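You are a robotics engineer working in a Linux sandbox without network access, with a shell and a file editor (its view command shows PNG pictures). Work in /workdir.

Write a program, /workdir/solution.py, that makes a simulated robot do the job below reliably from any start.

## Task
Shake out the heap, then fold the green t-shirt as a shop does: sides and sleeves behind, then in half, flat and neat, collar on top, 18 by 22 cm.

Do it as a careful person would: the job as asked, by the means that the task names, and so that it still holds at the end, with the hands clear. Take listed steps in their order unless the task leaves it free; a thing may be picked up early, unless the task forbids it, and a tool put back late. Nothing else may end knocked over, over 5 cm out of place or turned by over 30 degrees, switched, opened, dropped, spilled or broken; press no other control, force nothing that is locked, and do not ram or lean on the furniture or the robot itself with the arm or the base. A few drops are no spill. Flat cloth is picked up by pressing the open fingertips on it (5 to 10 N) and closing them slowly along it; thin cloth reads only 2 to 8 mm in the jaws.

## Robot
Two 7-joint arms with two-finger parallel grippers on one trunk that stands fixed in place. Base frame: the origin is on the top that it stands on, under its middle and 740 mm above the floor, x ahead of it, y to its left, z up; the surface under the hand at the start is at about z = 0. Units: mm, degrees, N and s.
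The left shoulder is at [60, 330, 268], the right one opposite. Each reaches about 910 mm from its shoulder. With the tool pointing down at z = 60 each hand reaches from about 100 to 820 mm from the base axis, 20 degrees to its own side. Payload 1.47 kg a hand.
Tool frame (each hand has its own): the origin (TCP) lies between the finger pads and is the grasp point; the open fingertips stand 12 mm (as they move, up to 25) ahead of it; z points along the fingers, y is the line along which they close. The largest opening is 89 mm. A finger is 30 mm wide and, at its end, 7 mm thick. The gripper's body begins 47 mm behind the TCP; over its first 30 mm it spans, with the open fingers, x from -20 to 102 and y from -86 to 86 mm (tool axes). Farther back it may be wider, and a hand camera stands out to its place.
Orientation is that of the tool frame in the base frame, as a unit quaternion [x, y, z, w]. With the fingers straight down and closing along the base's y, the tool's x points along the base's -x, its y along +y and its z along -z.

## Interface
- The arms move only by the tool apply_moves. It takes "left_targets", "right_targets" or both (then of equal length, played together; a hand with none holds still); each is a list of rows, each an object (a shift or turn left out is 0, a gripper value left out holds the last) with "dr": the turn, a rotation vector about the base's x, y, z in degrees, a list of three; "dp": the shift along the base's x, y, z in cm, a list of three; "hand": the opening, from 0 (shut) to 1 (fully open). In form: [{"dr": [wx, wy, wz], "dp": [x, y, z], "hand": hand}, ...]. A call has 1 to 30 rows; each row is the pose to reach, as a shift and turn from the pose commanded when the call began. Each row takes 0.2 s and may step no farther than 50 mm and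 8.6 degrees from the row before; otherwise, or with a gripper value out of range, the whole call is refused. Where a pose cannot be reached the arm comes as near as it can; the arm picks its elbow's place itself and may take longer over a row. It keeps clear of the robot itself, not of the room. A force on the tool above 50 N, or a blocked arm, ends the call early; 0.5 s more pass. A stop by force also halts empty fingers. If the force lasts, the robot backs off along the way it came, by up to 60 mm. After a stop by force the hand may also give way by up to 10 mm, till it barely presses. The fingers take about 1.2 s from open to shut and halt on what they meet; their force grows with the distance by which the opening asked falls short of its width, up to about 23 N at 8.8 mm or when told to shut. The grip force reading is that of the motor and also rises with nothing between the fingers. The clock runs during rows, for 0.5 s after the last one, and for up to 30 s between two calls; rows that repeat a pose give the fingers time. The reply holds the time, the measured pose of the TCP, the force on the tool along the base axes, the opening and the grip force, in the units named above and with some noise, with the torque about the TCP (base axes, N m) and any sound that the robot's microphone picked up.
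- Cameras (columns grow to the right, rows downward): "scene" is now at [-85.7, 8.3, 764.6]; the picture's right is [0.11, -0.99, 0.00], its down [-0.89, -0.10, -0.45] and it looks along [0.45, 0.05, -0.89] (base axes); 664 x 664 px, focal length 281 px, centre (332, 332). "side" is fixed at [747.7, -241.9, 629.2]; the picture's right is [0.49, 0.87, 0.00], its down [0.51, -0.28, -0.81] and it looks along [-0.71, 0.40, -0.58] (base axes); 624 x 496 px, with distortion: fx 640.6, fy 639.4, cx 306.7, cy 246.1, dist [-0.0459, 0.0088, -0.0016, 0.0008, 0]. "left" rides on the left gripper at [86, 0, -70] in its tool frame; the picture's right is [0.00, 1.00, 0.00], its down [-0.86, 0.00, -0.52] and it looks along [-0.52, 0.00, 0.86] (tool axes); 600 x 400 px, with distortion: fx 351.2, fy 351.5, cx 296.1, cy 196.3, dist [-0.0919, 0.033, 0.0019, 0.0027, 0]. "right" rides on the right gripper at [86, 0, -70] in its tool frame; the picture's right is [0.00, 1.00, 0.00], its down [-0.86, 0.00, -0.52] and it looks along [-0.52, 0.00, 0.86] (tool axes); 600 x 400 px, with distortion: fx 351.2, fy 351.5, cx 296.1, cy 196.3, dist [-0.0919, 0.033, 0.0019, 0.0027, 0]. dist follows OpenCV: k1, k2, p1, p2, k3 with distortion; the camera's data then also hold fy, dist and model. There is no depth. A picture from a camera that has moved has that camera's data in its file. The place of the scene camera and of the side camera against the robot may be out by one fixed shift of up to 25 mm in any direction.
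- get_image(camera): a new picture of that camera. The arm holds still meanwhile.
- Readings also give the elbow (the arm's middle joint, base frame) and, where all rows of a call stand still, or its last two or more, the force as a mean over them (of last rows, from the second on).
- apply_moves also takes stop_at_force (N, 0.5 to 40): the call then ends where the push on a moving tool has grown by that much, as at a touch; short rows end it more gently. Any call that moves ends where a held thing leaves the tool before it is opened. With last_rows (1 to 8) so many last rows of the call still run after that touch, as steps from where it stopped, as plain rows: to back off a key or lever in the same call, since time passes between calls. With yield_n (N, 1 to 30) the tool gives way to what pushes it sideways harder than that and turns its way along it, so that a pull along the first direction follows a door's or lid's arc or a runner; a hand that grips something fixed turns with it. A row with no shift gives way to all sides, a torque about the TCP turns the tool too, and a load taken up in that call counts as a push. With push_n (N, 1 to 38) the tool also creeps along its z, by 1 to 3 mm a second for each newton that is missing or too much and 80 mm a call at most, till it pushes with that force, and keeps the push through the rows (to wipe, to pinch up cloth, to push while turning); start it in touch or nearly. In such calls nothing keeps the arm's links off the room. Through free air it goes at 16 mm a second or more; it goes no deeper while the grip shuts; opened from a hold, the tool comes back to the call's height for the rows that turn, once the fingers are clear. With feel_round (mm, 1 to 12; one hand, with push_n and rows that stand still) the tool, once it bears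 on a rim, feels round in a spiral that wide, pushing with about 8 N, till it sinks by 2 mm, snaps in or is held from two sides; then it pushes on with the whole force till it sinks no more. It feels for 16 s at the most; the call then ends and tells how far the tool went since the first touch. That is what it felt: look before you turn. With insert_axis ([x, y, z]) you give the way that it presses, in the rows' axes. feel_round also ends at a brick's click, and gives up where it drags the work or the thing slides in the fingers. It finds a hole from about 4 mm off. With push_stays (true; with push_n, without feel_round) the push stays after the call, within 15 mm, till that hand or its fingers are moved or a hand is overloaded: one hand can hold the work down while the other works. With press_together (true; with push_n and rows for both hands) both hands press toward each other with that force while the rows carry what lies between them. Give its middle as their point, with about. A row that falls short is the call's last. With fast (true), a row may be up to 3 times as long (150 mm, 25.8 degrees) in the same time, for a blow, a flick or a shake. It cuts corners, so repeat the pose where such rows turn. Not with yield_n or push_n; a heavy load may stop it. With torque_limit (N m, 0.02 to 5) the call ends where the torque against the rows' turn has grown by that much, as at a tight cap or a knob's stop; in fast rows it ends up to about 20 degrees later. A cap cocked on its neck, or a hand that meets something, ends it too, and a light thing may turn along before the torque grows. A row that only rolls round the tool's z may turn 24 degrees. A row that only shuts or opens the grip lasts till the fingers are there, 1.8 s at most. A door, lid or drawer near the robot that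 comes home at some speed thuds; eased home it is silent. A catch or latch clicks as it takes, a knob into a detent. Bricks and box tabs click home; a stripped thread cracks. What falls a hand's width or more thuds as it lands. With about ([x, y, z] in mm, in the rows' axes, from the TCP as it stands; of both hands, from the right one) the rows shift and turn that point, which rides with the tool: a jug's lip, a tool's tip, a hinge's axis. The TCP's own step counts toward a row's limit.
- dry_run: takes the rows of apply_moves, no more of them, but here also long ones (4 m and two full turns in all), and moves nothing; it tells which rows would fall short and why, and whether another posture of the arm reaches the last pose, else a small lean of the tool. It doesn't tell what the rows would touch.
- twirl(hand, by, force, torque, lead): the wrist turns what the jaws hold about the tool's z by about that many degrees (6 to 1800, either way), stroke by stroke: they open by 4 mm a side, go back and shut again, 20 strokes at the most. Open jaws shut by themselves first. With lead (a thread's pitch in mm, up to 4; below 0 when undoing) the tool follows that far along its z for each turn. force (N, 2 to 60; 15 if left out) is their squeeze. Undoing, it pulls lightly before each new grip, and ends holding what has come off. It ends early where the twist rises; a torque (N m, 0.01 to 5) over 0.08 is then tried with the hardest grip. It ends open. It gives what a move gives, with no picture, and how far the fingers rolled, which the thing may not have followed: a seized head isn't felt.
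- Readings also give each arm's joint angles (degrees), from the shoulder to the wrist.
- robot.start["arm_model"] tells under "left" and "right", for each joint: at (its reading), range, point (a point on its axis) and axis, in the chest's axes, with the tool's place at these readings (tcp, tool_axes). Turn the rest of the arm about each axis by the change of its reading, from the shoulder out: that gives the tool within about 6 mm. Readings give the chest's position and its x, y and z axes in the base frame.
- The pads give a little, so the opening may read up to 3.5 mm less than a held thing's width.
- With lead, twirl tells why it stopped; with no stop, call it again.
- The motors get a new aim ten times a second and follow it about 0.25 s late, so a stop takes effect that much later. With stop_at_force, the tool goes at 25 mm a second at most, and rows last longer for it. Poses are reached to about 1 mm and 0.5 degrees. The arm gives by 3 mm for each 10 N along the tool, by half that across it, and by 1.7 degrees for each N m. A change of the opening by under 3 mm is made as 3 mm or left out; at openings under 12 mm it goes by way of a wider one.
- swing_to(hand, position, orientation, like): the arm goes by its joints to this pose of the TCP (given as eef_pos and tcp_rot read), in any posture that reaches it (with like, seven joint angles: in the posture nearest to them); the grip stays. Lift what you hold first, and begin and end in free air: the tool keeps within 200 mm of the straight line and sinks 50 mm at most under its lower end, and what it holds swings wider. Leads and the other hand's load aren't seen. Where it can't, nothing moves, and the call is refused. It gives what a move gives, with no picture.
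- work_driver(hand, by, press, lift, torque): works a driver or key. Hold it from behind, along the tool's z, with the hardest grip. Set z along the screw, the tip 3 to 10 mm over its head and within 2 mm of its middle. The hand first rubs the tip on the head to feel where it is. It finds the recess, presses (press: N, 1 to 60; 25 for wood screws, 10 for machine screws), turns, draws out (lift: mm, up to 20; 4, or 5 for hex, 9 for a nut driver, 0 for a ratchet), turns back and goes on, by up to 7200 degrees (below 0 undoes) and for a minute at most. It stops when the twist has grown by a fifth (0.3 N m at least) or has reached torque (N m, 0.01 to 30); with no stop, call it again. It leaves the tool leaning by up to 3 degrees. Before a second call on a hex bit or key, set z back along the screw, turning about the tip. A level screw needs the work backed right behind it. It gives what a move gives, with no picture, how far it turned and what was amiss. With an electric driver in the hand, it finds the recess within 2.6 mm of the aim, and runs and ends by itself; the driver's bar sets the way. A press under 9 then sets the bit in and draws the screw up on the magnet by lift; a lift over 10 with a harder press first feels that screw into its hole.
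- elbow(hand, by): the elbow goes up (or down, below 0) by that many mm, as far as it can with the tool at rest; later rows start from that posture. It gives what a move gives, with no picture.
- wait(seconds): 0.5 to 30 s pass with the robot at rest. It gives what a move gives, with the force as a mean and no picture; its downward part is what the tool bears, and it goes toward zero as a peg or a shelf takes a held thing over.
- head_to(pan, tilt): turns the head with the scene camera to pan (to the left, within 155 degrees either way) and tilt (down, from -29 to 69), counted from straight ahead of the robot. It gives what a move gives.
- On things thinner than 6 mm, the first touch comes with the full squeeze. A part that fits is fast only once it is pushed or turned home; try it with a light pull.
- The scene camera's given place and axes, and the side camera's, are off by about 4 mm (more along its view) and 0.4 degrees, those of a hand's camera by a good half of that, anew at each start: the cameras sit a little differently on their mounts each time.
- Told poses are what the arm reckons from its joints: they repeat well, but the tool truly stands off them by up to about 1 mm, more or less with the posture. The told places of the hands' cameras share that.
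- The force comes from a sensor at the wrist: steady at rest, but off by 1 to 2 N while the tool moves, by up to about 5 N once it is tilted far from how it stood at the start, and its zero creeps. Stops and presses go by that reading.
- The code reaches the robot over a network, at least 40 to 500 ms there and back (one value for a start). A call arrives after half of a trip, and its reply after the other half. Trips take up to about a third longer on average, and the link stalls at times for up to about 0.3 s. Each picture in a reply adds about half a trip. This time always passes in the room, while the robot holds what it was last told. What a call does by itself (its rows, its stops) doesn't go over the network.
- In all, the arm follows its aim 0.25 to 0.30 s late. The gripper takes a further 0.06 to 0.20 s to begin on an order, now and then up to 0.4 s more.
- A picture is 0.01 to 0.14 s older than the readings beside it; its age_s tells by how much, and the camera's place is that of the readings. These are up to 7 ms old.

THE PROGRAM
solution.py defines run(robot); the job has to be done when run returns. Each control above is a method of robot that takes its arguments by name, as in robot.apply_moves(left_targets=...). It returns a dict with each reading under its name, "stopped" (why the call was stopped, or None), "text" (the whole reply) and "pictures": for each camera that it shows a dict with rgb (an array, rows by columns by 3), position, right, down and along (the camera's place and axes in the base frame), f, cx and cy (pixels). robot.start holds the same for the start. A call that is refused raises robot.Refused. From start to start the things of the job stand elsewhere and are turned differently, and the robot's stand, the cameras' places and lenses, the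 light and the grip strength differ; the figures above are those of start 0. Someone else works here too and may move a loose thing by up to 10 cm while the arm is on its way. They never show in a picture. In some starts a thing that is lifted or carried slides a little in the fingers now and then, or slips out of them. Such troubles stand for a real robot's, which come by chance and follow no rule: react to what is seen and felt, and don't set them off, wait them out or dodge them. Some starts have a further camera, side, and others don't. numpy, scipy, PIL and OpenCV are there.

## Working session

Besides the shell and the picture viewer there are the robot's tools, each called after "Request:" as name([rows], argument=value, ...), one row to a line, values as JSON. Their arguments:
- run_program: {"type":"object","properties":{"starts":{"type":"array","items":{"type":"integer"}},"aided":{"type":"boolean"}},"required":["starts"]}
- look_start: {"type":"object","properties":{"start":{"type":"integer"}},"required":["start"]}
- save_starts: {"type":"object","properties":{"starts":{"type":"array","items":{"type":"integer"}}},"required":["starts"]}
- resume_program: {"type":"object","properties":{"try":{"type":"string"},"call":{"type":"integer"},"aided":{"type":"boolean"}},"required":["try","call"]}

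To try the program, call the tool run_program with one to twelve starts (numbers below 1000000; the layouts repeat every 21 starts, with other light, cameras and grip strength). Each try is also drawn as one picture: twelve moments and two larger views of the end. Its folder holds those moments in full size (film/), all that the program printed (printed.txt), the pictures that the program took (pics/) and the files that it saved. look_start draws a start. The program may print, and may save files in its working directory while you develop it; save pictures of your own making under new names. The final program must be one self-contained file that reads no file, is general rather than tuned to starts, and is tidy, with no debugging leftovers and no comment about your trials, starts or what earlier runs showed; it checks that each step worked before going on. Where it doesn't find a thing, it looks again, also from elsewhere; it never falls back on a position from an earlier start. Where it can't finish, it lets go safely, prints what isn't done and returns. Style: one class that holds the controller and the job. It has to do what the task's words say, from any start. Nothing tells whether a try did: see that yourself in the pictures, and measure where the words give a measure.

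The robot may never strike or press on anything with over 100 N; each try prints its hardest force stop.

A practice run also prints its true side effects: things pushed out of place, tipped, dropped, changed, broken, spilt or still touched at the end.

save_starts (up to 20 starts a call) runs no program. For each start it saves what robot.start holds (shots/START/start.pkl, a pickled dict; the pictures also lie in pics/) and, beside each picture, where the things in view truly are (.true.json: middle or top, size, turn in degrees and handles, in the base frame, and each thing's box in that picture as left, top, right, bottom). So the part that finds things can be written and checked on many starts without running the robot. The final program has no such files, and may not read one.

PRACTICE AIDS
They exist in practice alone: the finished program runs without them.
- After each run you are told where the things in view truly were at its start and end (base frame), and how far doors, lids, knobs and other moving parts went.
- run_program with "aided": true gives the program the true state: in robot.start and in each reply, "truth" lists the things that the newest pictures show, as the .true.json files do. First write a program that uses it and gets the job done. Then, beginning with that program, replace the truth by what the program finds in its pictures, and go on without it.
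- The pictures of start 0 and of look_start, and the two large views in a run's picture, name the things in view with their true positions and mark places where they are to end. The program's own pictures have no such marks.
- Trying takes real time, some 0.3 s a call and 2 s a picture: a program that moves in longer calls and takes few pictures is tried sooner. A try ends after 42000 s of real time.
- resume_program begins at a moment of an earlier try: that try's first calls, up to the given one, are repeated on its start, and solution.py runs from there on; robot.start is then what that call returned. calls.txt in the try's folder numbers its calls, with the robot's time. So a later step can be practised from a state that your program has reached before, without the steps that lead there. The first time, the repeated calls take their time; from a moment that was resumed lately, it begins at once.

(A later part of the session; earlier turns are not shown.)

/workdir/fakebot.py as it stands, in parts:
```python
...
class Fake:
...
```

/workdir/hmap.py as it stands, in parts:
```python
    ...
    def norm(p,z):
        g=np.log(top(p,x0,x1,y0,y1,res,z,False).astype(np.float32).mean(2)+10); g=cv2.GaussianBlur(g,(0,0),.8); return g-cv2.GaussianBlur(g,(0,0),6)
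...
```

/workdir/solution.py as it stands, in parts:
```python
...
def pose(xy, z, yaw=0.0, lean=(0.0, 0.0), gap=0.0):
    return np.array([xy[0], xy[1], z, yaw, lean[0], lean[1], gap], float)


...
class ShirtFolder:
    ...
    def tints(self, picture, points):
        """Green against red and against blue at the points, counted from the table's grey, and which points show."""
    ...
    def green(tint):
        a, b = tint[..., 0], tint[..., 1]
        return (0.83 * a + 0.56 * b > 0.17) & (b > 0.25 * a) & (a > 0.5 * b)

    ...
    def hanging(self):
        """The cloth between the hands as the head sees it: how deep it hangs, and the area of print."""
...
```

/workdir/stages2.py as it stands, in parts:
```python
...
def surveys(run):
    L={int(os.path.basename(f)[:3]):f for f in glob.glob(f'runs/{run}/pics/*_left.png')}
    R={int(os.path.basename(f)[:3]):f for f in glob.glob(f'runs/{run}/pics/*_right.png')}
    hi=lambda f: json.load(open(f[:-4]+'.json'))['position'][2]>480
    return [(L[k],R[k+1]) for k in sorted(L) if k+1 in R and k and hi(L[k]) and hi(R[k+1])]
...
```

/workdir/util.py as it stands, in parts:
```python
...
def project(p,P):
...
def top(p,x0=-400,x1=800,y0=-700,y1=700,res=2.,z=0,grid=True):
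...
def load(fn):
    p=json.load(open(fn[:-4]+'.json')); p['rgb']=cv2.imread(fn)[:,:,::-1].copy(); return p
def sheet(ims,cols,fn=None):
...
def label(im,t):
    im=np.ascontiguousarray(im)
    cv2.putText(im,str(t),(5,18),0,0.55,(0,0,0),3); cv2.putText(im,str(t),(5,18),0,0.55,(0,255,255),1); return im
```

```bash
cd /workdir && (timeout 560 python t_mc.py 0 24 > mc1.txt 2>&1 & timeout 560 python t_mc.py 24 48 > mc2.txt 2>&1; wait); cat mc1.txt mc2.txt
```

```text
0 505.0 t 198 calls 87 {'miss': 2, 'room': -4, 'arms': 18} ready 2 ok
1 458.0 t 204 calls 90 {'miss': 2, 'room': -3, 'arms': 25} ready 2 ok
2 505.0 t 171 calls 75 {'miss': 2, 'room': -8, 'arms': 20} ready 2 ok
3 505.0 t 175 calls 77 {'miss': 2, 'room': -5, 'arms': 18} ready 2 ok
4 500.0 t 227 calls 98 {'miss': 2, 'room': -5, 'arms': 19} ready 2 ok
5 500.0 t 230 calls 100 {'miss': 2, 'room': -6, 'arms': 14} ready 2 ok
6 458.0 t 201 calls 88 {'miss': 2, 'room': -3, 'arms': 21} ready 2 ok
7 505.0 t 195 calls 87 {'miss': 2, 'room': -3, 'arms': 22} ready 2 ok
8 500.0 t 177 calls 78 {'miss': 2, 'room': -14, 'arms': 17} ready 2 ok
9 458.0 t 227 calls 99 {'miss': 2, 'room': -5, 'arms': 21} ready 2 ok
10 505.0 t 220 calls 98 {'miss': 2, 'room': -7, 'arms': 19} ready 2 ok
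11 452.0 t 173 calls 77 {'miss': 2, 'room': -5, 'arms': 18} ready 2 ok
12 500.0 t 171 calls 76 {'miss': 2, 'room': -7, 'arms': 20} ready 2 ok
13 505.0 t 222 calls 97 {'miss': 2, 'room': -8, 'arms': 19} ready 2 ok
14 452.0 t 227 calls 100 {'miss': 3, 'room': -6, 'arms': 19} ready 2 ok
15 505.0 t 224 calls 99 {'miss': 2, 'room': -5, 'arms': 22} ready 2 ok
16 500.0 t 203 calls 88 {'miss': 2, 'room': -6, 'arms': 19} ready 2 ok
17 500.0 t 220 calls 97 {'miss': 2, 'room': -5, 'arms': 22} ready 2 ok
18 505.0 t 194 calls 85 {'miss': 2, 'room': -9, 'arms': 16} ready 2 ok
19 500.0 t 196 calls 86 {'miss': 2, 'room': -3, 'arms': 24} ready 2 ok
20 505.0 t 178 calls 79 {'miss': 2, 'room': -4, 'arms': 18} ready 2 ok
21 458.0 t 226 calls 99 {'miss': 2, 'room': -3, 'arms': 23} ready 2 ok
22 505.0 t 200 calls 88 {'miss': 2, 'room': -4, 'arms': 23} ready 2 ok
23 452.0 t 222 calls 100 {'miss': 2, 'room': -2, 'arms': 20} ready 2 ok
24 458.0 t 180 calls 78 {'miss': 2, 'room': -4, 'arms': 20} ready 2 ok
25 500.0 t 173 calls 77 {'miss': 2, 'room': -6, 'arms': 19} ready 2 ok
26 505.0 t 200 calls 88 {'miss': 2, 'room': -4, 'arms': 20} ready 2 ok
27 452.0 t 232 calls 100 {'miss': 2, 'room': -2, 'arms': 25} ready 2 ok
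28 500.0 t 225 calls 97 {'miss': 2, 'room': -6, 'arms': 15} ready 2 ok
29 505.0 t 174 calls 76 {'miss': 1, 'room': -6, 'arms': 15} ready 2 ok
30 452.0 t 177 calls 77 {'miss': 5, 'room': -3, 'arms': 26} ready 2 ok
31 500.0 t 227 calls 98 {'miss': 2, 'room': -6, 'arms': 17} ready 2 ok
32 505.0 t 169 calls 75 {'miss': 2, 'room': -9, 'arms': 16} ready 2 ok
33 505.0 t 195 calls 86 {'miss': 2, 'room': -5, 'arms': 18} ready 2 ok
34 452.0 t 180 calls 78 {'miss': 2, 'room': -6, 'arms': 19} ready 2 ok
35 452.0 t 199 calls 87 {'miss': 2, 'room': -5, 'arms': 20} ready 2 ok
36 458.0 t 171 calls 76 {'miss': 2, 'room': -4, 'arms': 21} ready 2 ok
37 452.0 t 226 calls 100 {'miss': 2, 'room': -5, 'arms': 18} ready 2 ok
38 452.0 t 202 calls 89 {'miss': 2, 'room': -3, 'arms': 21} ready 2 ok
39 505.0 t 196 calls 86 {'miss': 2, 'room': -4, 'arms': 18} ready 2 ok
40 500.0 t 226 calls 100 {'miss': 2, 'room': -3, 'arms': 18} ready 2 ok
41 500.0 t 223 calls 98 {'miss': 2, 'room': -5, 'arms': 20} ready 2 ok
42 452.0 t 223 calls 98 {'miss': 2, 'room': -3, 'arms': 15} ready 2 ok
43 500.0 t 193 calls 86 {'miss': 2, 'room': -6, 'arms': 20} ready 2 ok
44 500.0 t 173 calls 76 {'miss': 2, 'room': -3, 'arms': 23} ready 2 ok
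45 505.0 t 198 calls 87 {'miss': 2, 'room': -14, 'arms': 13} ready 2 ok
46 500.0 t 223 calls 97 {'miss': 2, 'room': -2, 'arms': 23} ready 2 ok
47 452.0 t 234 calls 102 {'miss': 7, 'room': -6, 'arms': 20} ready 2 ok
```

Request:
run_program(starts=[298,301,303,307,309,313])

```text
start 298: the program ran to its end; ended at 1024 s after 410 calls; force stops 0; side effects: none; picture: runs/015_start298/film.png
truly, at the start (base frame, mm): green t-shirt middle [234.0, -117.0, 28.0], its own corners (two of the hem, then the upper outer ends) [[292.0, -147.0, 2.0], [281.0, -56.0, 2.0], [257.0, -23.0, 1.0], [261.0, -206.0, 1.0]], the middle of its top edge [140.0, -77.0, 2.0], 20% lying open
truly, at the end (base frame, mm): green t-shirt middle [312.0, 131.0, 12.0], its own corners (two of the hem, then the upper outer ends) [[265.0, 223.0, 9.0], [317.0, 242.0, 7.0], [331.0, 104.0, 5.0], [293.0, 122.0, 8.0]], the middle of its top edge [288.0, 238.0, 7.0], 26% lying open
Trouble in shaking out: stopped in row 4 (left hand): the held thing left the tool; the commanded pose is now the measured one.
Shaking out did not work; beginning anew.
Trouble in shaking out: the hem has not come free.
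Laying flat did not work; beginning anew.
The shirt is folded: 177 by 214 mm.

start 301: the program ran to its end; ended at 470 s after 218 calls; force stops 0; side effects: none; picture: runs/015_start301/film.png
truly, at the start (base frame, mm): green t-shirt middle [297.0, 26.0, 28.0], its own corners (two of the hem, then the upper outer ends) [[362.0, 16.0, 2.0], [323.0, 99.0, 2.0], [289.0, 122.0, 1.0], [351.0, -50.0, 1.0]], the middle of its top edge [196.0, 34.0, 2.0], 20% lying open
truly, at the end (base frame, mm): green t-shirt middle [317.0, 106.0, 12.0], its own corners (two of the hem, then the upper outer ends) [[282.0, 218.0, 12.0], [328.0, 224.0, 17.0], [314.0, 148.0, 5.0], [317.0, 79.0, 23.0]], the middle of its top edge [317.0, 201.0, 8.0], 27% lying open
The shirt is folded: 177 by 218 mm.

start 303: the program ran to its end; ended at 630 s after 314 calls; force stops 0; side effects: none; picture: runs/015_start303/film.png
truly, at the start (base frame, mm): green t-shirt middle [185.0, 112.0, 28.0], its own corners (two of the hem, then the upper outer ends) [[134.0, 153.0, 2.0], [125.0, 62.0, 2.0], [143.0, 25.0, 1.0], [177.0, 205.0, 1.0]], the middle of its top edge [268.0, 53.0, 2.0], 21% lying open
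truly, at the end (base frame, mm): green t-shirt middle [313.0, 94.0, 13.0], its own corners (two of the hem, then the upper outer ends) [[258.0, 206.0, 10.0], [315.0, 196.0, 10.0], [349.0, 68.0, 8.0], [294.0, 47.0, 9.0]], the middle of its top edge [297.0, 204.0, 18.0], 27% lying open
Laying flat did not work; beginning anew.
Trouble in folding the far side: the first fold has come apart.
Folding the far side did not work; beginning anew.
The shirt is folded: 192 by 214 mm.

start 307: the program ran to its end; ended at 300 s after 148 calls; force stops 0; side effects: none; picture: runs/015_start307/film.png
truly, at the start (base frame, mm): green t-shirt middle [325.0, 33.0, 28.0], its own corners (two of the hem, then the upper outer ends) [[390.0, 24.0, 2.0], [350.0, 107.0, 2.0], [317.0, 130.0, 1.0], [380.0, -43.0, 1.0]], the middle of its top edge [223.0, 41.0, 2.0], 21% lying open
truly, at the end (base frame, mm): green t-shirt middle [309.0, 101.0, 12.0], its own corners (two of the hem, then the upper outer ends) [[278.0, 213.0, 18.0], [346.0, 190.0, 13.0], [319.0, 141.0, 6.0], [318.0, 96.0, 13.0]], the middle of its top edge [284.0, 204.0, 17.0], 26% lying open
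The shirt is folded: 183 by 213 mm.

start 309: the program ran to its end; ended at 302 s after 152 calls; force stops 0; side effects: none; picture: runs/015_start309/film.png
truly, at the start (base frame, mm): green t-shirt middle [273.0, -98.0, 28.0], its own corners (two of the hem, then the upper outer ends) [[338.0, -110.0, 2.0], [301.0, -26.0, 2.0], [268.0, -2.0, 1.0], [325.0, -176.0, 1.0]], the middle of its top edge [172.0, -87.0, 2.0], 20% lying open
truly, at the end (base frame, mm): green t-shirt middle [320.0, 97.0, 12.0], its own corners (two of the hem, then the upper outer ends) [[278.0, 211.0, 11.0], [329.0, 212.0, 13.0], [331.0, 141.0, 5.0], [314.0, 46.0, 5.0]], the middle of its top edge [300.0, 191.0, 20.0], 27% lying open
The shirt is folded: 176 by 222 mm.

start 313: the program ran to its end; ended at 299 s after 145 calls; force stops 0; side effects: none; picture: runs/015_start313/film.png
truly, at the start (base frame, mm): green t-shirt middle [292.0, -43.0, 28.0], its own corners (two of the hem, then the upper outer ends) [[351.0, -71.0, 2.0], [338.0, 20.0, 2.0], [313.0, 52.0, 1.0], [321.0, -131.0, 1.0]], the middle of its top edge [197.0, -5.0, 2.0], 20% lying open
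truly, at the end (base frame, mm): green t-shirt middle [331.0, 110.0, 12.0], its own corners (two of the hem, then the upper outer ends) [[315.0, 203.0, 3.0], [377.0, 201.0, 8.0], [364.0, 126.0, 5.0], [285.0, 153.0, 12.0]], the middle of its top edge [345.0, 226.0, 21.0], 28% lying open
The shirt is folded: 196 by 218 mm.
```

View /workdir/runs/015_start298/film.png

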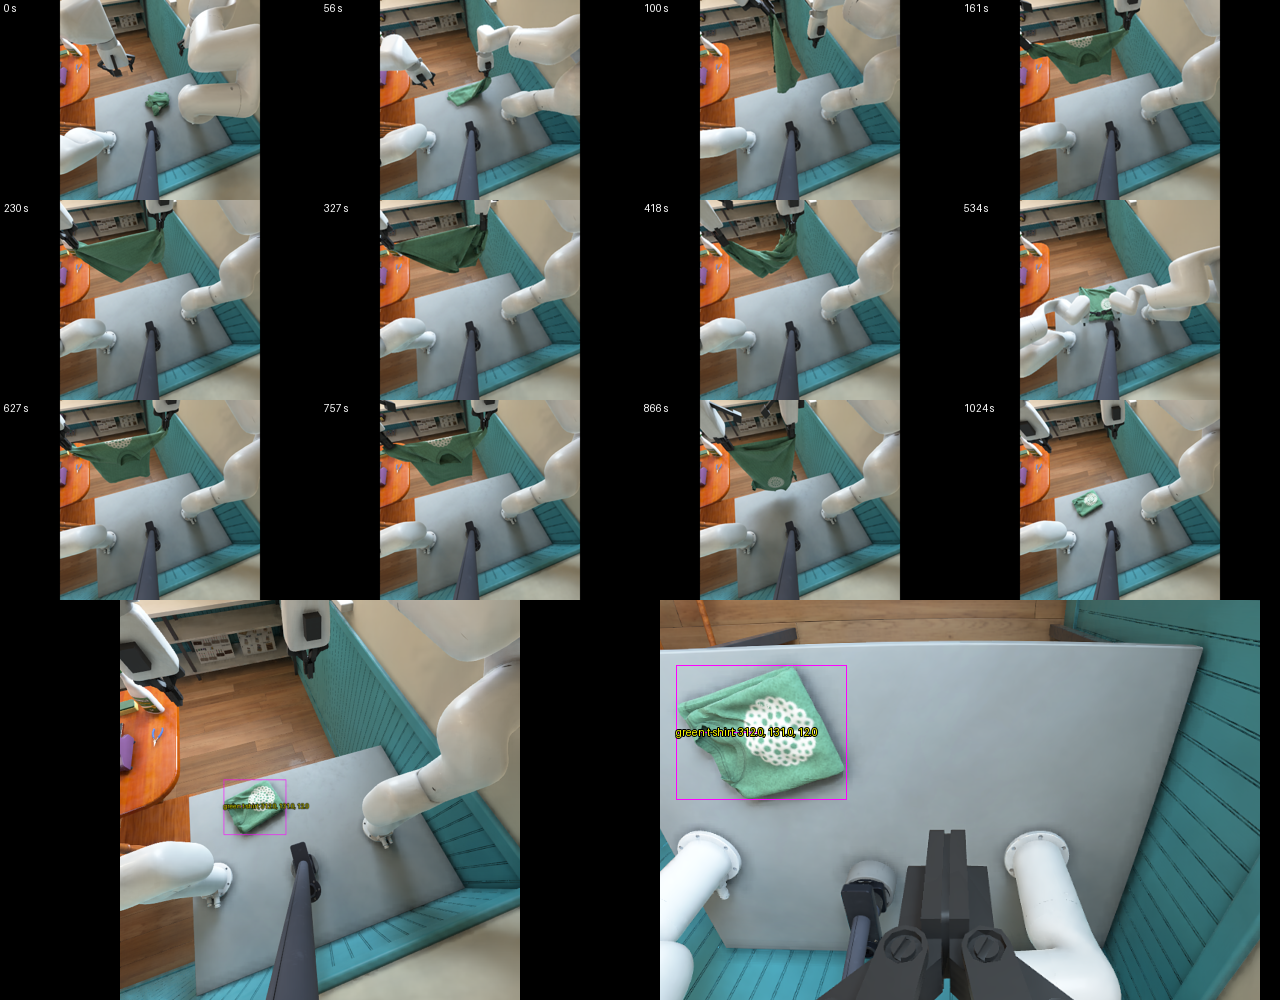

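View /workdir/runs/015_start303/film.png

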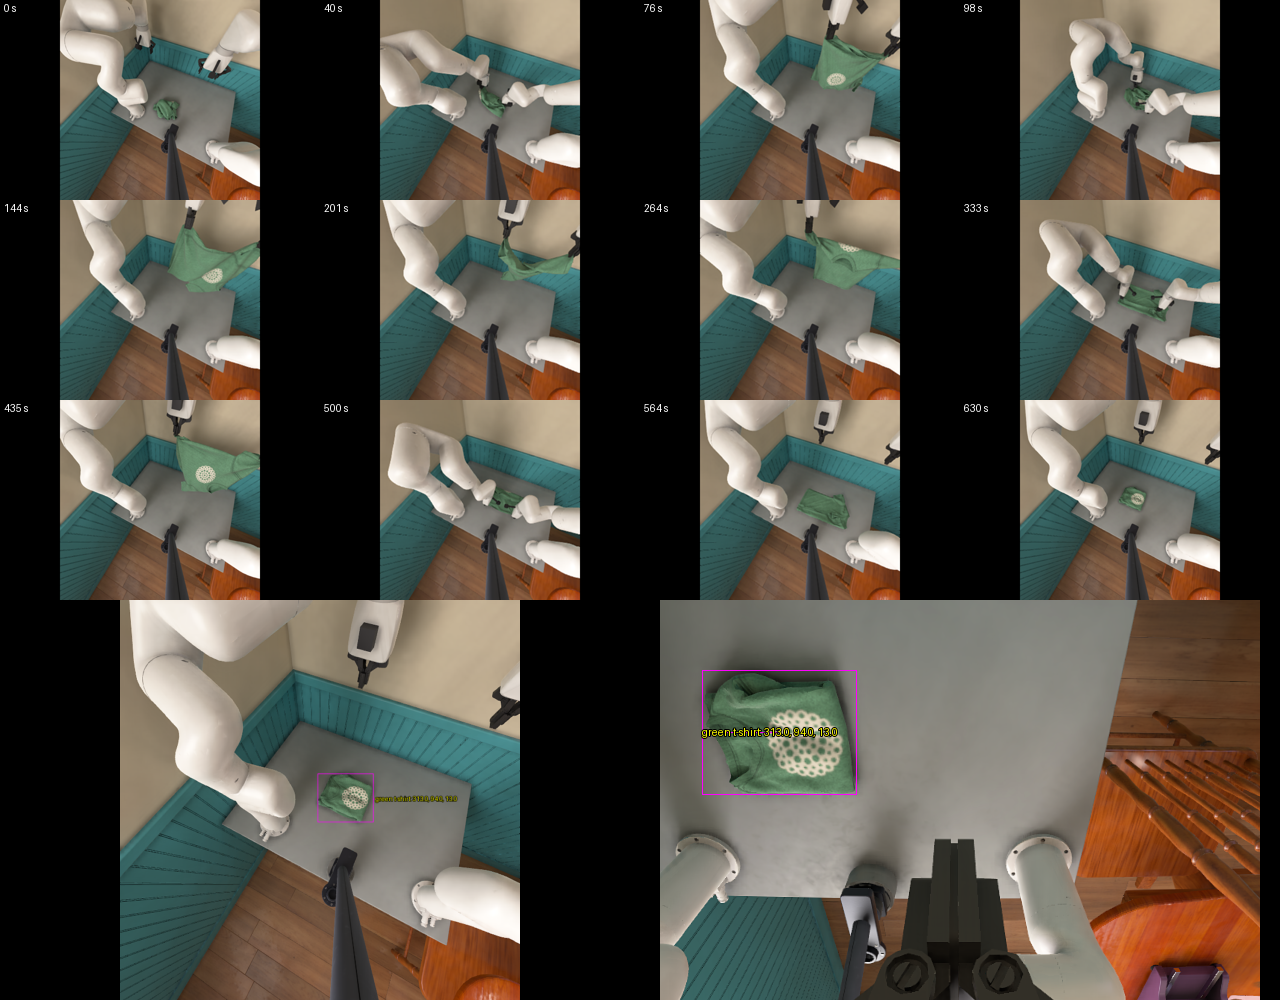

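```bash
cd /workdir; ls runs/015_start298 runs/015_start298/film; ls runs/015_start298/pics | wc -l; cat stages2.py; cat t_strip.py; cat seq.py
```

```text
runs/015_start298:
calls.txt
film
film.png
pics
printed.txt
solution.py

runs/015_start298/film:
00_0s.png
01_56s.png
02_100s.png
03_161s.png
04_230s.png
05_327s.png
06_418s.png
07_534s.png
08_627s.png
09_757s.png
10_866s.png
11_1024s.png
162
import sys
from util import *
from stages import merged
def surveys(run):
    L={int(os.path.basename(f)[:3]):f for f in glob.glob(f'runs/{run}/pics/*_left.png')}
    R={int(os.path.basename(f)[:3]):f for f in glob.glob(f'runs/{run}/pics/*_right.png')}
    hi=lambda f: json.load(open(f[:-4]+'.json'))['position'][2]>480
    return [(L[k],R[k+1]) for k in sorted(L) if k+1 in R and k and hi(L[k]) and hi(R[k+1])]
if __name__=='__main__':
    ims=[]; cols=int(sys.argv[1]); res=float(sys.argv[2])
    for a in sys.argv[3:]:
        run,*sl=a.split(':'); P=surveys(run)
        if sl: P=[P[int(k)] for k in sl[0].split(',')]
        ims+=[label(merged(l,r,res=res,split=0),run[4:]+' '+os.path.basename(l)[:3]) for l,r in P]
    sheet(ims,cols,'v/a.png')
from util import *
import solution as S, io, contextlib
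from fakebot import Fake
np.set_printoptions(linewidth=200,suppress=True,precision=0)
class V(S.ShirtFolder):
    def withdraw(s,h): pass
    def travel(s,*a,**k): pass
    def picture(s,c): return dict(load(s.files[c]),name=c)
def look(f,run,n,h=3.):
    f.files={'left':f'runs/{run}/pics/{n:03d}_left.png','right':f'runs/{run}/pics/{n+1:03d}_right.png'}; f.survey(height=h)
def fresh(run):
    f=V(Fake(0)); f.aim={h:f.look_pose(h) for h in S.HANDS}; look(f,run,5); return f
if __name__=='__main__':
  for run,a,b,c in (('012_start123',114,129,155),('012_start124',123,138,166),('012_start125',130,146,171),('013_start158',147,163,None),('014_start215',201,215,237),('014_start221',176,191,213),('014_start216',128,145,168),('014_start218',128,144,None)):
    f=fresh(run); look(f,run,a)
    with contextlib.redirect_stdout(io.StringIO()): o,ax,edge,_=f.near_fold()
    own=(f.cloth_points()-o)@ax.T; up=own[own[:,1]>233]; tip=up[np.argsort(up@(1,.5))[-6:]].mean(0)
    look(f,run,b,10.); m,ax,size,fill=f.rectangle(); own=(f.cloth_points()-m)@ax.T; ups=np.arange(-190,191,38.)
    far,near=f.extent(own,(1,0),ups),-f.extent(own,(-1,0),ups)
    print(run,'edge',round(edge),'tip',tip,'strip',size,'\n   width',far-near,'centre',(far+near)/2)
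    if c:
        for h in (12.,22.):
            look(f,run,c,h); print('   packet',h,f.rectangle()[2],end='')
        print()
# per hold: head view of the hanging shirt + top view of the trailed shirt with the chosen tail
import sys,re,ast
from util import *
ims=[]; cols=int(sys.argv[1])
for run in sys.argv[2:]:
    run,*sl=run.split(':')
    files=sorted(glob.glob(f'runs/{run}/pics/*.png'))[3:]
    files=[f for f in files if not f.endswith('_side.png')]
    items=[]
    for k,f in enumerate(files):
        p=json.load(open(f[:-4]+'.json'))
        if f.endswith('scene.png') and k+1<len(files) and int(os.path.basename(f)[:3])>0:
            g=files[k+1]; q=json.load(open(g[:-4]+'.json'))
            if q['position'][2]>480 and not g.endswith('scene.png'):
                P=load(f); ys=np.arange(300,-300,-2.5); zs=np.arange(520,0,-2.5); Z,Y=np.meshgrid(zs,ys,indexing='ij')
                uv=project(P,np.stack([np.full_like(Z,385.),Y,Z],-1)).astype(np.float32)
                a=cv2.remap(np.ascontiguousarray(P['rgb'][:,:,::-1]),uv[...,0],uv[...,1],cv2.INTER_CUBIC)
                b=top(load(g),90,510,-300,300,2.5,4,False)
                items.append(label(np.vstack([a,b]),run[9:]+' '+os.path.basename(f)[:3]+os.path.basename(g)[4]))
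    if sl: items=items[slice(*map(int,sl[0].split('-')))]
    ims+=items+[np.zeros((1,1,3),np.uint8)]*(-len(items)%cols)
sheet(ims,cols,'v/a.png')
```

```bash
cd /workdir && cat util.py stages.py; python stages2.py 6 1.6 015_start298:-3,-2,-1 015_start301:-3,-2,-1 015_start303:-3,-2,-1 015_start307:-3,-2,-1 015_start309:-3,-2,-1 015_start313:-3,-2,-1; python -c "
import cv2; print(cv2.imread('v/a.png').shape)"
```

```text
import numpy as np, cv2, json, pickle, glob, os
def project(p,P):
    P=np.asarray(P,float); d=P-np.asarray(p['position'])
    x=d@np.asarray(p['right']); y=d@np.asarray(p['down']); z=d@np.asarray(p['along'])
    ok=z>1; z=np.where(ok,z,1)
    x=x/z;y=y/z
    if p.get('dist') is not None:
        k1,k2,p1,p2,k3=p['dist']; r2=x*x+y*y; ok=ok&(r2<1.8)
        s=1+k1*r2+k2*r2*r2+k3*r2**3
        x,y=x*s+2*p1*x*y+p2*(r2+2*x*x), y*s+p1*(r2+2*y*y)+2*p2*x*y
    u=p['f']*x+p['cx']; v=p.get('fy',p['f'])*y+p['cy']
    return np.stack([np.where(ok,u,-1),np.where(ok,v,-1)],-1)
def top(p,x0=-400,x1=800,y0=-700,y1=700,res=2.,z=0,grid=True):
    xs=np.arange(x1,x0,-res); ys=np.arange(y1,y0,-res)
    X,Y=np.meshgrid(xs,ys,indexing='ij')
    uv=project(p,np.stack([X,Y,np.full_like(X,z)],-1)).astype(np.float32)
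    im=cv2.remap(np.ascontiguousarray(p['rgb'][:,:,::-1]),uv[...,0],uv[...,1],cv2.INTER_CUBIC)
    if grid:
        for x in range(int(np.ceil(x0/100))*100,int(x1)+1,100):
            for y in range(int(np.ceil(y0/100))*100,int(y1)+1,100):
                cv2.drawMarker(im,(int((y1-y)/res),int((x1-x)/res)),(0,0,255) if (x==0 or y==0) else (0,255,255),cv2.MARKER_CROSS,5,1)
    return im
def load(fn):
    p=json.load(open(fn[:-4]+'.json')); p['rgb']=cv2.imread(fn)[:,:,::-1].copy(); return p
def sheet(ims,cols,fn=None):
    h=max(i.shape[0] for i in ims); w=max(i.shape[1] for i in ims)
    rows=(len(ims)+cols-1)//cols
    S=np.zeros((rows*h,cols*w,3),np.uint8)
    for k,i in enumerate(ims):
        if i.ndim==2: i=cv2.cvtColor(i,cv2.COLOR_GRAY2BGR)
        S[k//cols*h:k//cols*h+i.shape[0],k%cols*w:k%cols*w+i.shape[1]]=i
    if fn: cv2.imwrite(fn,S)
    return S
def label(im,t):
    im=np.ascontiguousarray(im)
    cv2.putText(im,str(t),(5,18),0,0.55,(0,0,0),3); cv2.putText(im,str(t),(5,18),0,0.55,(0,255,255),1); return im
import sys
from util import *
def pairs(run):
    L={int(os.path.basename(f)[:3]):f for f in glob.glob(f'runs/{run}/pics/*_left.png')}
    R={int(os.path.basename(f)[:3]):f for f in glob.glob(f'runs/{run}/pics/*_right.png')}
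    return [(L[k],R[k+1]) for k in sorted(L) if k+1 in R and k]
def merged(l,r,x0=70,x1=530,y0=-290,y1=290,res=1.2,z=4,split=None):
    a=top(load(l),x0,x1,y0,y1,res,z,False); b=top(load(r),x0,x1,y0,y1,res,z,False)
    w=a.shape[1]; k=w//2 if split is None else int((y1-split)/res); a[:,k:]=b[:,k:]
    for x in range(100,x1+1,100):
        for y in range(-200,201,100): cv2.drawMarker(a,(int((y1-y)/res),int((x1-x)/res)),(0,0,255),cv2.MARKER_CROSS,5,1)
    return a
if __name__=='__main__':
    ims=[]; n=int(sys.argv[1])
    for run in sys.argv[2:]:
        P=pairs(run)[-n:]
        ims+=[label(merged(l,r,split=-30 if k==n-1 else 0),run+' '+os.path.basename(l)[:3]) for k,(l,r) in enumerate(P)]+[np.zeros((1,1,3),np.uint8)]*(n-len(P))
    sheet(ims,n,'v/a.png')
(864, 2178, 3)
```

```bash
cd /workdir && cat > fin.py <<'E'
import sys
from util import *
from stages2 import surveys
ims=[]
for run in sys.argv[1:]:
    l,r=surveys(run)[-1]
    a=top(load(l),180,460,-50,270,0.8,22,False)
    # 180 x 220 frame round the green
    hsv=cv2.cvtColor(a,cv2.COLOR_BGR2HSV); m=((hsv[...,0]>40)&(hsv[...,0]<85)&(hsv[...,1]>45)).astype(np.uint8)
    m=cv2.morphologyEx(m,cv2.MORPH_OPEN,np.ones((5,5)))
    c=max(cv2.findContours(m,cv2.RETR_EXTERNAL,cv2.CHAIN_APPROX_NONE)[0],key=len)
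    (cx,cy),(w,h),t=cv2.minAreaRect(c)
    if w<h: w,h,t=h,w,t+90
    cv2.polylines(a,[cv2.boxPoints(((cx,cy),(220/.8,180/.8),t)).astype(np.int32)],True,(0,0,255),1)
    ims.append(label(a,run[4:]+' %.0fx%.0f'%(h*.8,w*.8)))
sheet(ims,3,'v/a.png')
E
python fin.py 015_start298 015_start301 015_start303 015_start307 015_start309 015_start313
```

```text
(no output)
```

View /workdir/v/a.png

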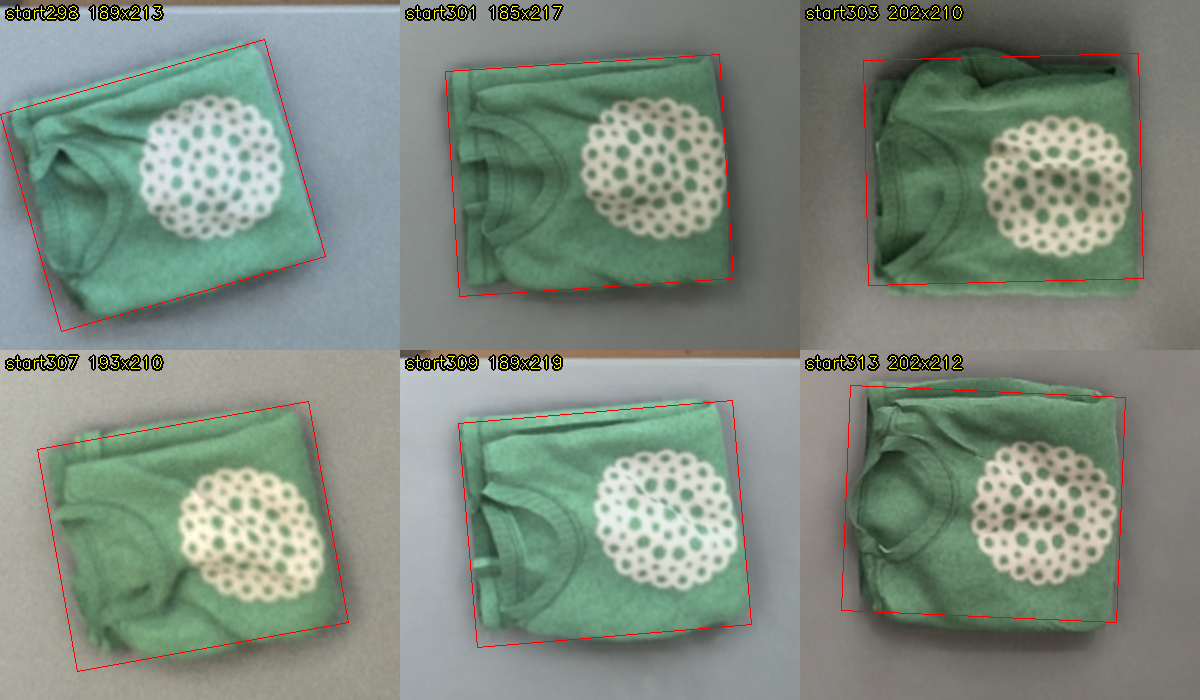

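```bash
cd /workdir && python seq.py 8 015_start298 && python -c "
import cv2; print(cv2.imread('v/a.png').shape)"; cp v/a.png v/s298.png; awk 'NR<4' runs/015_start298/calls.txt | cut -c1-250
```

```text
(1128, 1920, 3)
1 4.0 s swing_to
2 7.7 s swing_to
3 10.3 s apply_moves
```

View /workdir/v/s298.png

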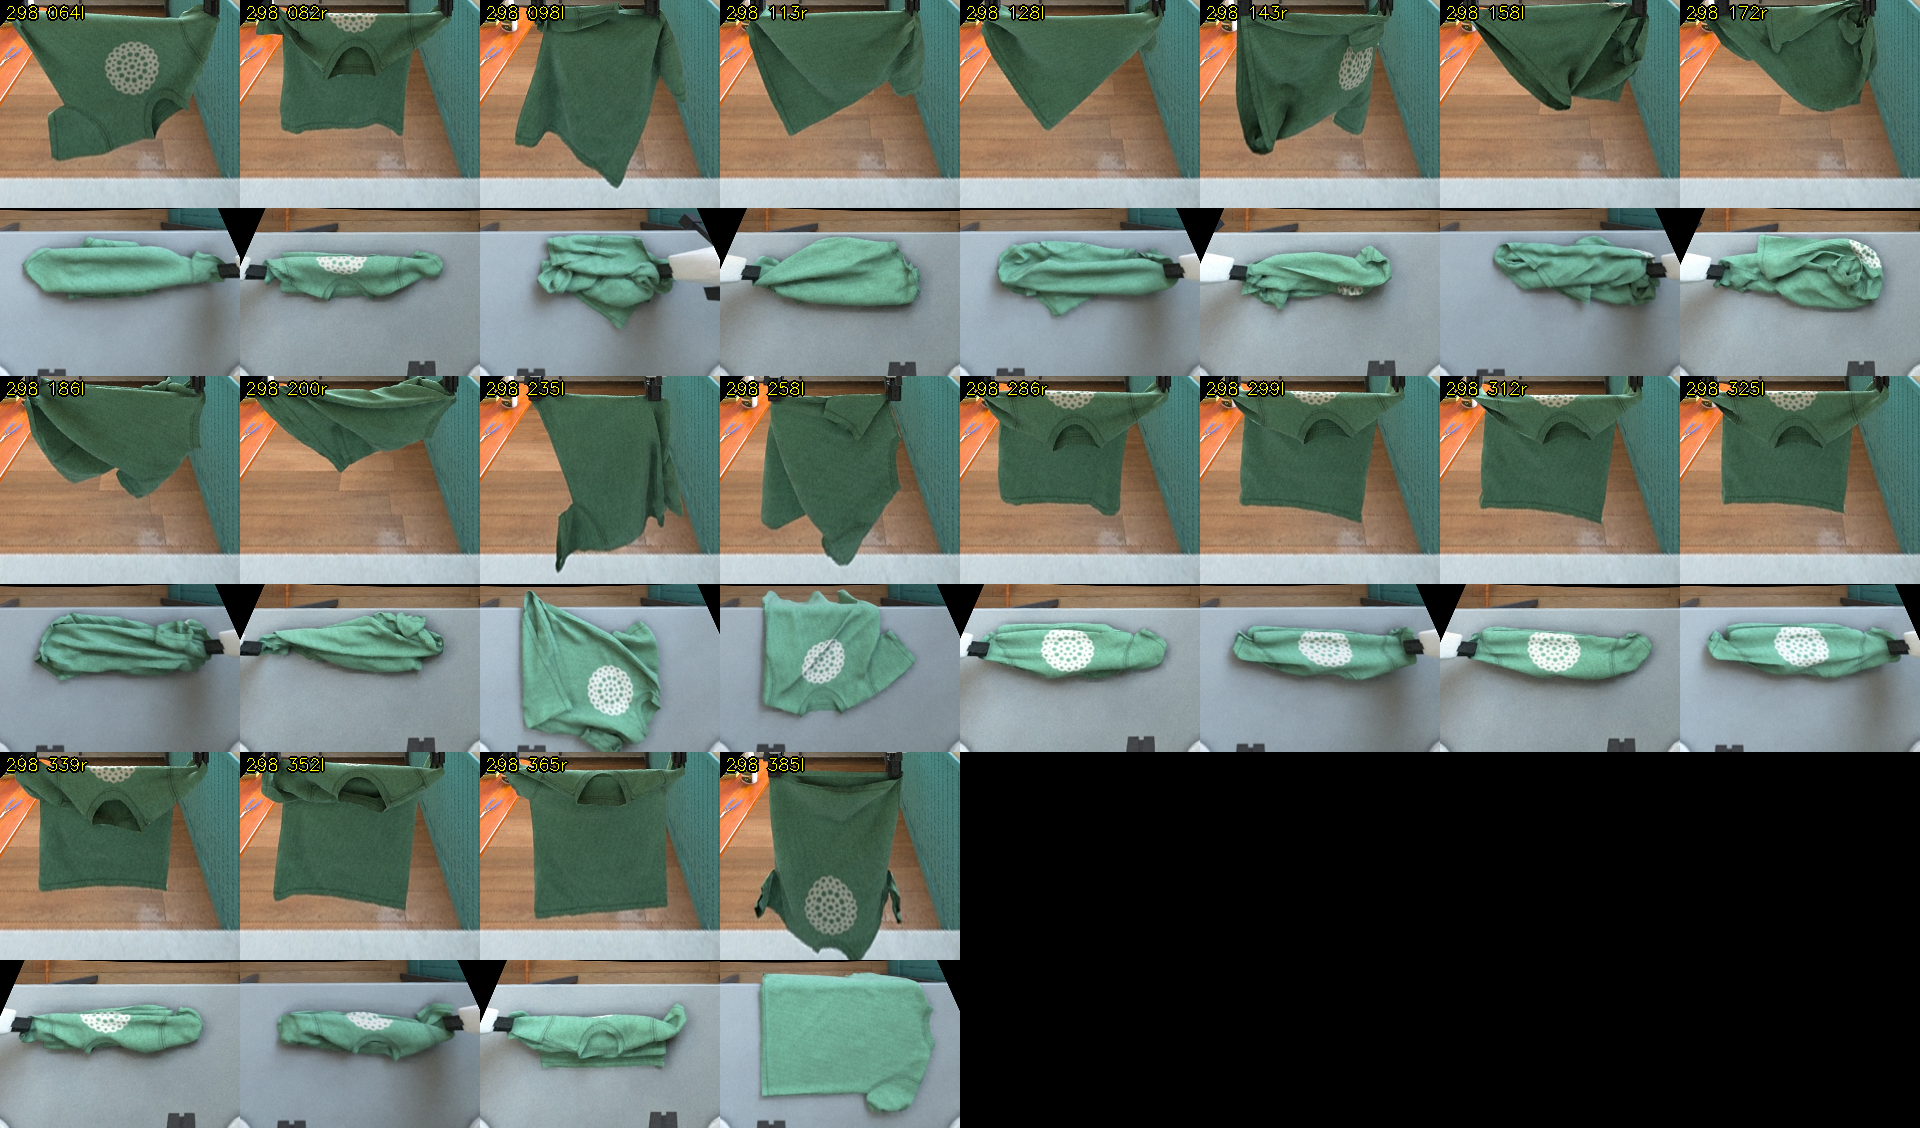

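```bash
cd /workdir && cat > t_hang.py <<'E'
import sys
from util import *
import solution as S
from fakebot import Fake
class V(S.ShirtFolder):
    def picture(s,c): return dict(load(s.file),name=c)
ims=[]
for run in sys.argv[2:]:
    run,*sl=run.split(':')
    f=V(Fake(0)); files=sorted(glob.glob(f'runs/{run}/pics/*_scene.png'))[1:]
    for k,fn in enumerate(files):
        f.file=fn; f.aim={'left':S.pose((385,200),490),'right':S.pose((385,-200),490)}
        try: d=f.hanging()
        except S.Trouble as e: d=(0,0)
        x,z=385.,490.
        Z,Y=np.meshgrid(np.arange(z-30.,-30.,-3.),np.arange(360.,-360.,-3.),indexing='ij')
        P=np.dstack([np.full_like(Z,x),Y,Z]); p=f.picture('scene'); tint,shown=f.tints(p,P)
        g=f.green(tint)&shown
        a=cv2.remap(np.ascontiguousarray(p['rgb'][:,:,::-1]),*f.project(p,P),cv2.INTER_CUBIC)
        b=a.copy(); b[g]=(b[g]*.4+np.array((0,0,255))*.6).astype(np.uint8)
        if not sl or k in eval('['+sl[0]+']'):
            cv2.line(b,(0,int((d[0]-30)/3)),(240,int((d[0]-30)/3)),(0,255,255),1)
            ims.append(label(np.vstack([a,b]),run[9:]+' '+os.path.basename(fn)[:3]+' %.0f'%d[0]))
    print(run,f.cast)
sheet(ims,int(sys.argv[1]),'v/a.png')
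E
python t_hang.py 6 015_start298:1,3,12,13,18 015_start301:1,2 015_start303:1,2 015_start307:1 015_start309:1 015_start313:1
```

```text
015_start298 {'scene': array([ 0.07419111, -0.02366978], dtype=float32)}
015_start301 {'scene': array([0.05303289, 0.02712835], dtype=float32)}
015_start303 {'scene': array([-0.05333607,  0.0866611 ], dtype=float32)}
015_start307 {'scene': array([0.02024845, 0.0565331 ], dtype=float32)}
015_start309 {'scene': array([ 0.00587628, -0.01708718], dtype=float32)}
015_start313 {'scene': array([-0.01963784,  0.03012531], dtype=float32)}
```

View /workdir/v/a.png

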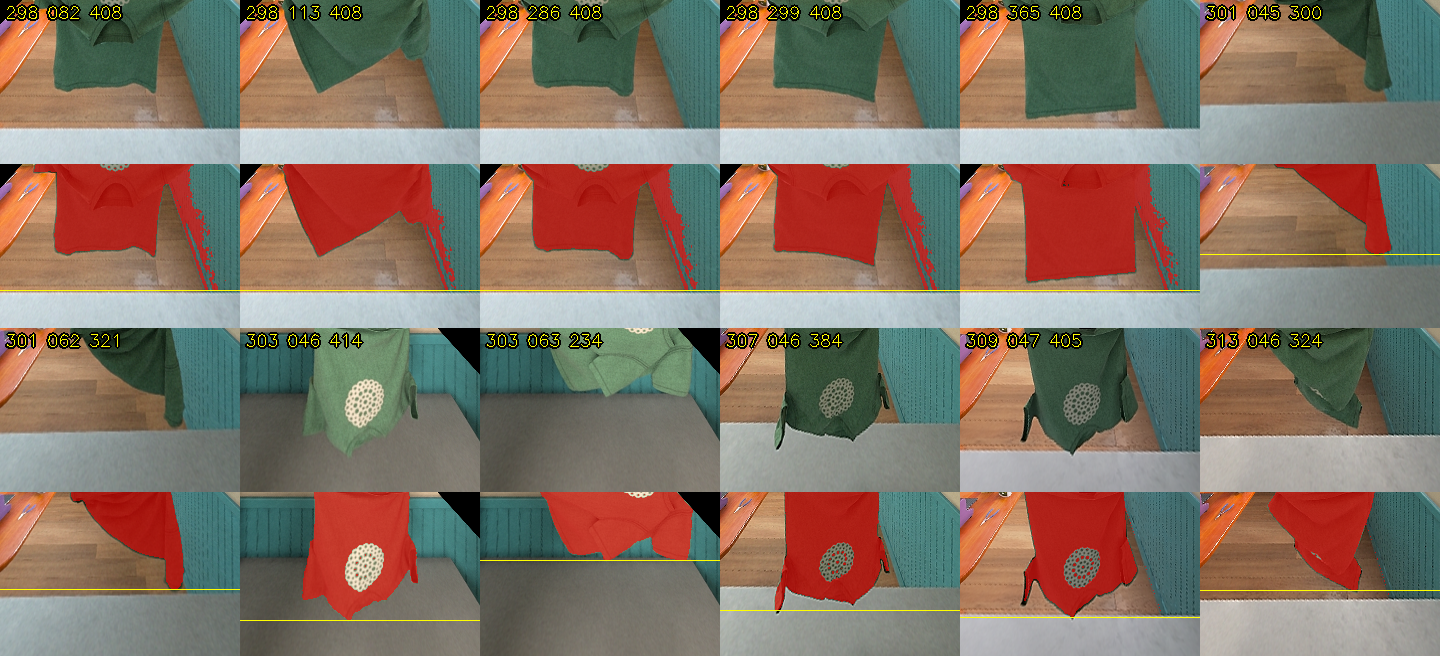

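```bash
cd /workdir && cat > t_hue.py <<'E'
import sys
from util import *
import solution as S
from fakebot import Fake
from scipy import ndimage
class V(S.ShirtFolder):
    def picture(s,c): return dict(load(s.file),name=c)
x,z=385.,490.
Z,Y=np.meshgrid(np.arange(z-30.,-30.,-3.),np.arange(360.,-360.,-3.),indexing='ij')
P=np.dstack([np.full_like(Z,x),Y,Z])
for run in sorted(os.listdir('runs')):
    if int(run[:3])<8: continue
    files=sorted(glob.glob(f'runs/{run}/pics/*_scene.png'))
    if len(files)<2: continue
    f=V(Fake(0)); sh=[];wall=[]
    f.file=files[1]; p=f.picture('scene'); f.tints(p,P)
    f.file=files[0]; p0=f.picture('scene'); t0,s0=f.tints(p0,P)
    h0=np.degrees(np.arctan2(t0[...,1],t0[...,0])); m0=np.linalg.norm(t0,axis=2)
    w=s0&(m0>.2)&(h0>-30)&(h0<70)&(Z>60)
    w=ndimage.binary_opening(w,iterations=2)
    for fn in files[1:]:
        f.file=fn; t,s=f.tints(f.picture('scene'),P); h=np.degrees(np.arctan2(t[...,1],t[...,0]))
        c=ndimage.binary_erosion(f.green(t)&s&(np.abs(Y)<130),iterations=3); sh.append(np.c_[h[c],np.linalg.norm(t[c],axis=1)])
    sh=np.vstack(sh)
    print(run,'cast',f.cast.get('scene',np.zeros(2)).round(2),'shirt hue',np.percentile(sh[:,0],(.5,5,50,95,99.5)).round(),'sat',np.percentile(sh[:,1],(1,50,99)).round(2),'| wall',w.sum(),np.percentile(h0[w],(5,50,95,99.5)).round() if w.any() else '',np.percentile(m0[w],(5,50,95)).round(2) if w.any() else '')
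E
python t_hue.py
```

```text
008_start0 cast [ 0.05 -0.  ] shirt hue [30. 32. 37. 42. 47.] sat [0.31 0.4  0.49] | wall 6037 [-5. -3. -2.  2.] [0.33 0.44 0.5 ]
008_start12 cast [-0.02  0.09] shirt hue [29. 32. 35. 43. 53.] sat [0.27 0.4  0.46] | wall 5071 [-5. -3. -2.  6.] [0.31 0.44 0.5 ]
008_start14 cast [-0.01 -0.02] shirt hue [28. 29. 30. 31. 34.] sat [0.29 0.35 0.38] | wall 14226 [-7. -6. -4.  4.] [0.46 0.63 0.69]
008_start3 cast [ 0.04 -0.  ] shirt hue [30. 33. 39. 48. 56.] sat [0.3  0.41 0.51] | wall 6389 [-3.  1.  4. 12.] [0.32 0.38 0.47]
008_start9 cast [-0.01  0.06] shirt hue [21. 25. 29. 32. 34.] sat [0.3  0.36 0.41] | wall 13861 [-7. -4. -1.  5.] [0.42 0.63 0.7 ]
009_start106 cast [0.02 0.02] shirt hue [31. 33. 38. 45. 52.] sat [0.33 0.42 0.5 ] | wall 6236 [-2.  1.  6. 14.] [0.3  0.38 0.48]
009_start107 cast [ 0.06 -0.02] shirt hue [24. 26. 29. 32. 39.] sat [0.3  0.36 0.38] | wall 11910 [-7. -6. -1.  4.] [0.44 0.63 0.71]
009_start109 cast [0.04 0.02] shirt hue [31. 33. 38. 41. 45.] sat [0.34 0.42 0.48] | wall 5913 [-2. -0.  3.  8.] [0.33 0.41 0.5 ]
009_start110 cast [0.03 0.  ] shirt hue [32. 33. 37. 42. 44.] sat [0.32 0.4  0.49] | wall 4634 [-1.  1.  5. 15.] [0.29 0.42 0.48]
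009_start112 cast [-0.08  0.09] shirt hue [29. 33. 37. 41. 46.] sat [0.33 0.41 0.47] | wall 5481 [-7. -5. -4.  2.] [0.37 0.51 0.56]
009_start115 cast [0.03 0.02] shirt hue [30. 33. 38. 45. 49.] sat [0.31 0.41 0.56] | wall 4008 [ 2.  6. 12. 22.] [0.29 0.38 0.45]
012_start120 cast [0.02 0.01] shirt hue [33. 34. 37. 42. 46.] sat [0.33 0.41 0.49] | wall 5095 [-4. -3.  0.  7.] [0.31 0.43 0.5 ]
012_start121 cast [0.   0.07] shirt hue [32. 34. 40. 44. 48.] sat [0.32 0.41 0.47] | wall 4576 [-2. -0.  2. 32.] [0.31 0.43 0.49]
012_start122 cast [ 0.01 -0.01] shirt hue [33. 36. 41. 45. 51.] sat [0.32 0.41 0.48] | wall 4658 [-0.  1.  4. 11.] [0.32 0.47 0.52]
012_start123 cast [-0.    0.02] shirt hue [31. 33. 37. 42. 52.] sat [0.32 0.41 0.48] | wall 5809 [-3. -1.  1.  7.] [0.31 0.42 0.48]
012_start124 cast [0.03 0.07] shirt hue [32. 35. 38. 43. 46.] sat [0.34 0.41 0.47] | wall 4773 [-1.  1.  5. 18.] [0.3  0.46 0.53]
012_start125 cast [0.01 0.07] shirt hue [27. 28. 30. 32. 33.] sat [0.29 0.35 0.38] | wall 13005 [-8. -6. -3.  4.] [0.39 0.62 0.67]
013_start127 cast [ 0.06 -0.  ] shirt hue [32. 34. 38. 42. 44.] sat [0.33 0.4  0.47] | wall 4947 [-4. -2.  1.  7.] [0.31 0.41 0.47]
013_start130 cast [-0.01  0.04] shirt hue [31. 33. 37. 43. 47.] sat [0.33 0.41 0.47] | wall 5733 [-6. -5. -3.  5.] [0.34 0.47 0.54]
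013_start150 cast [0.01 0.07] shirt hue [30. 33. 38. 42. 47.] sat [0.33 0.41 0.48] | wall 5954 [-6. -4. -1.  7.] [0.36 0.47 0.54]
013_start153 cast [0.05 0.01] shirt hue [26. 28. 30. 33. 35.] sat [0.3  0.37 0.41] | wall 13466 [-5. -4. -0.  5.] [0.42 0.63 0.71]
013_start158 cast [ 0.04 -0.02] shirt hue [30. 32. 36. 41. 45.] sat [0.32 0.41 0.47] | wall 6576 [-0.  3.  9. 19.] [0.33 0.43 0.52]
013_start167 cast [0.07 0.  ] shirt hue [22. 25. 31. 36. 42.] sat [0.29 0.35 0.4 ] | wall 11601 [-6. -3.  3. 11.] [0.41 0.6  0.66]
014_start211 cast [ 0.08 -0.02] shirt hue [30. 32. 36. 40. 44.] sat [0.31 0.41 0.48] | wall 4966 [-1.  1.  4. 12.] [0.33 0.4  0.46]
014_start215 cast [ 0.01 -0.02] shirt hue [31. 33. 37. 42. 48.] sat [0.34 0.42 0.49] | wall 2109 [ 1.  3.  7. 17.] [0.28 0.4  0.45]
014_start216 cast [0.   0.02] shirt hue [18. 23. 28. 33. 37.] sat [0.29 0.35 0.39] | wall 10238 [-7. -6. -1.  8.] [0.44 0.61 0.66]
014_start218 cast [0.02 0.01] shirt hue [32. 33. 37. 41. 45.] sat [0.34 0.4  0.45] | wall 6049 [-1. -0.  3. 11.] [0.33 0.44 0.51]
014_start221 cast [-0.01  0.07] shirt hue [31. 33. 38. 46. 51.] sat [0.33 0.42 0.52] | wall 7656 [-5. -3. -1.  6.] [0.4  0.48 0.53]
014_start227 cast [0.08 0.02] shirt hue [30. 32. 37. 42. 47.] sat [0.33 0.41 0.47] | wall 4784 [-5. -3. -2.  3.] [0.34 0.46 0.52]
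015_start298 cast [ 0.07 -0.02] shirt hue [32. 35. 40. 50. 56.] sat [0.33 0.41 0.49] | wall 6375 [ 7. 11. 23. 39.] [0.3  0.38 0.45]
015_start301 cast [0.05 0.03] shirt hue [30. 33. 38. 46. 51.] sat [0.33 0.41 0.49] | wall 4934 [-5. -3. -1.  5.] [0.29 0.45 0.53]
015_start303 cast [-0.05  0.09] shirt hue [28. 29. 30. 32. 36.] sat [0.27 0.35 0.38] | wall 12351 [-8. -6. -4.  3.] [0.42 0.63 0.67]
015_start307 cast [0.02 0.06] shirt hue [32. 34. 39. 46. 50.] sat [0.33 0.41 0.49] | wall 5737 [-5. -3. 31. 34.] [0.3  0.48 0.54]
015_start309 cast [ 0.01 -0.02] shirt hue [32. 34. 38. 42. 53.] sat [0.33 0.41 0.47] | wall 5588 [-2. -0.  2. 10.] [0.31 0.38 0.45]
015_start313 cast [-0.02  0.03] shirt hue [32. 34. 38. 48. 51.] sat [0.32 0.41 0.49] | wall 4330 [-3. -1.  4. 11.] [0.29 0.42 0.54]
```

```bash
cd /workdir && python seq.py 8 015_start303 015_start301 && cp v/a.png v/s303.png; python stages2.py 5 1.6 015_start303 && cp v/a.png v/t303.png
```

```text
(no output)
```

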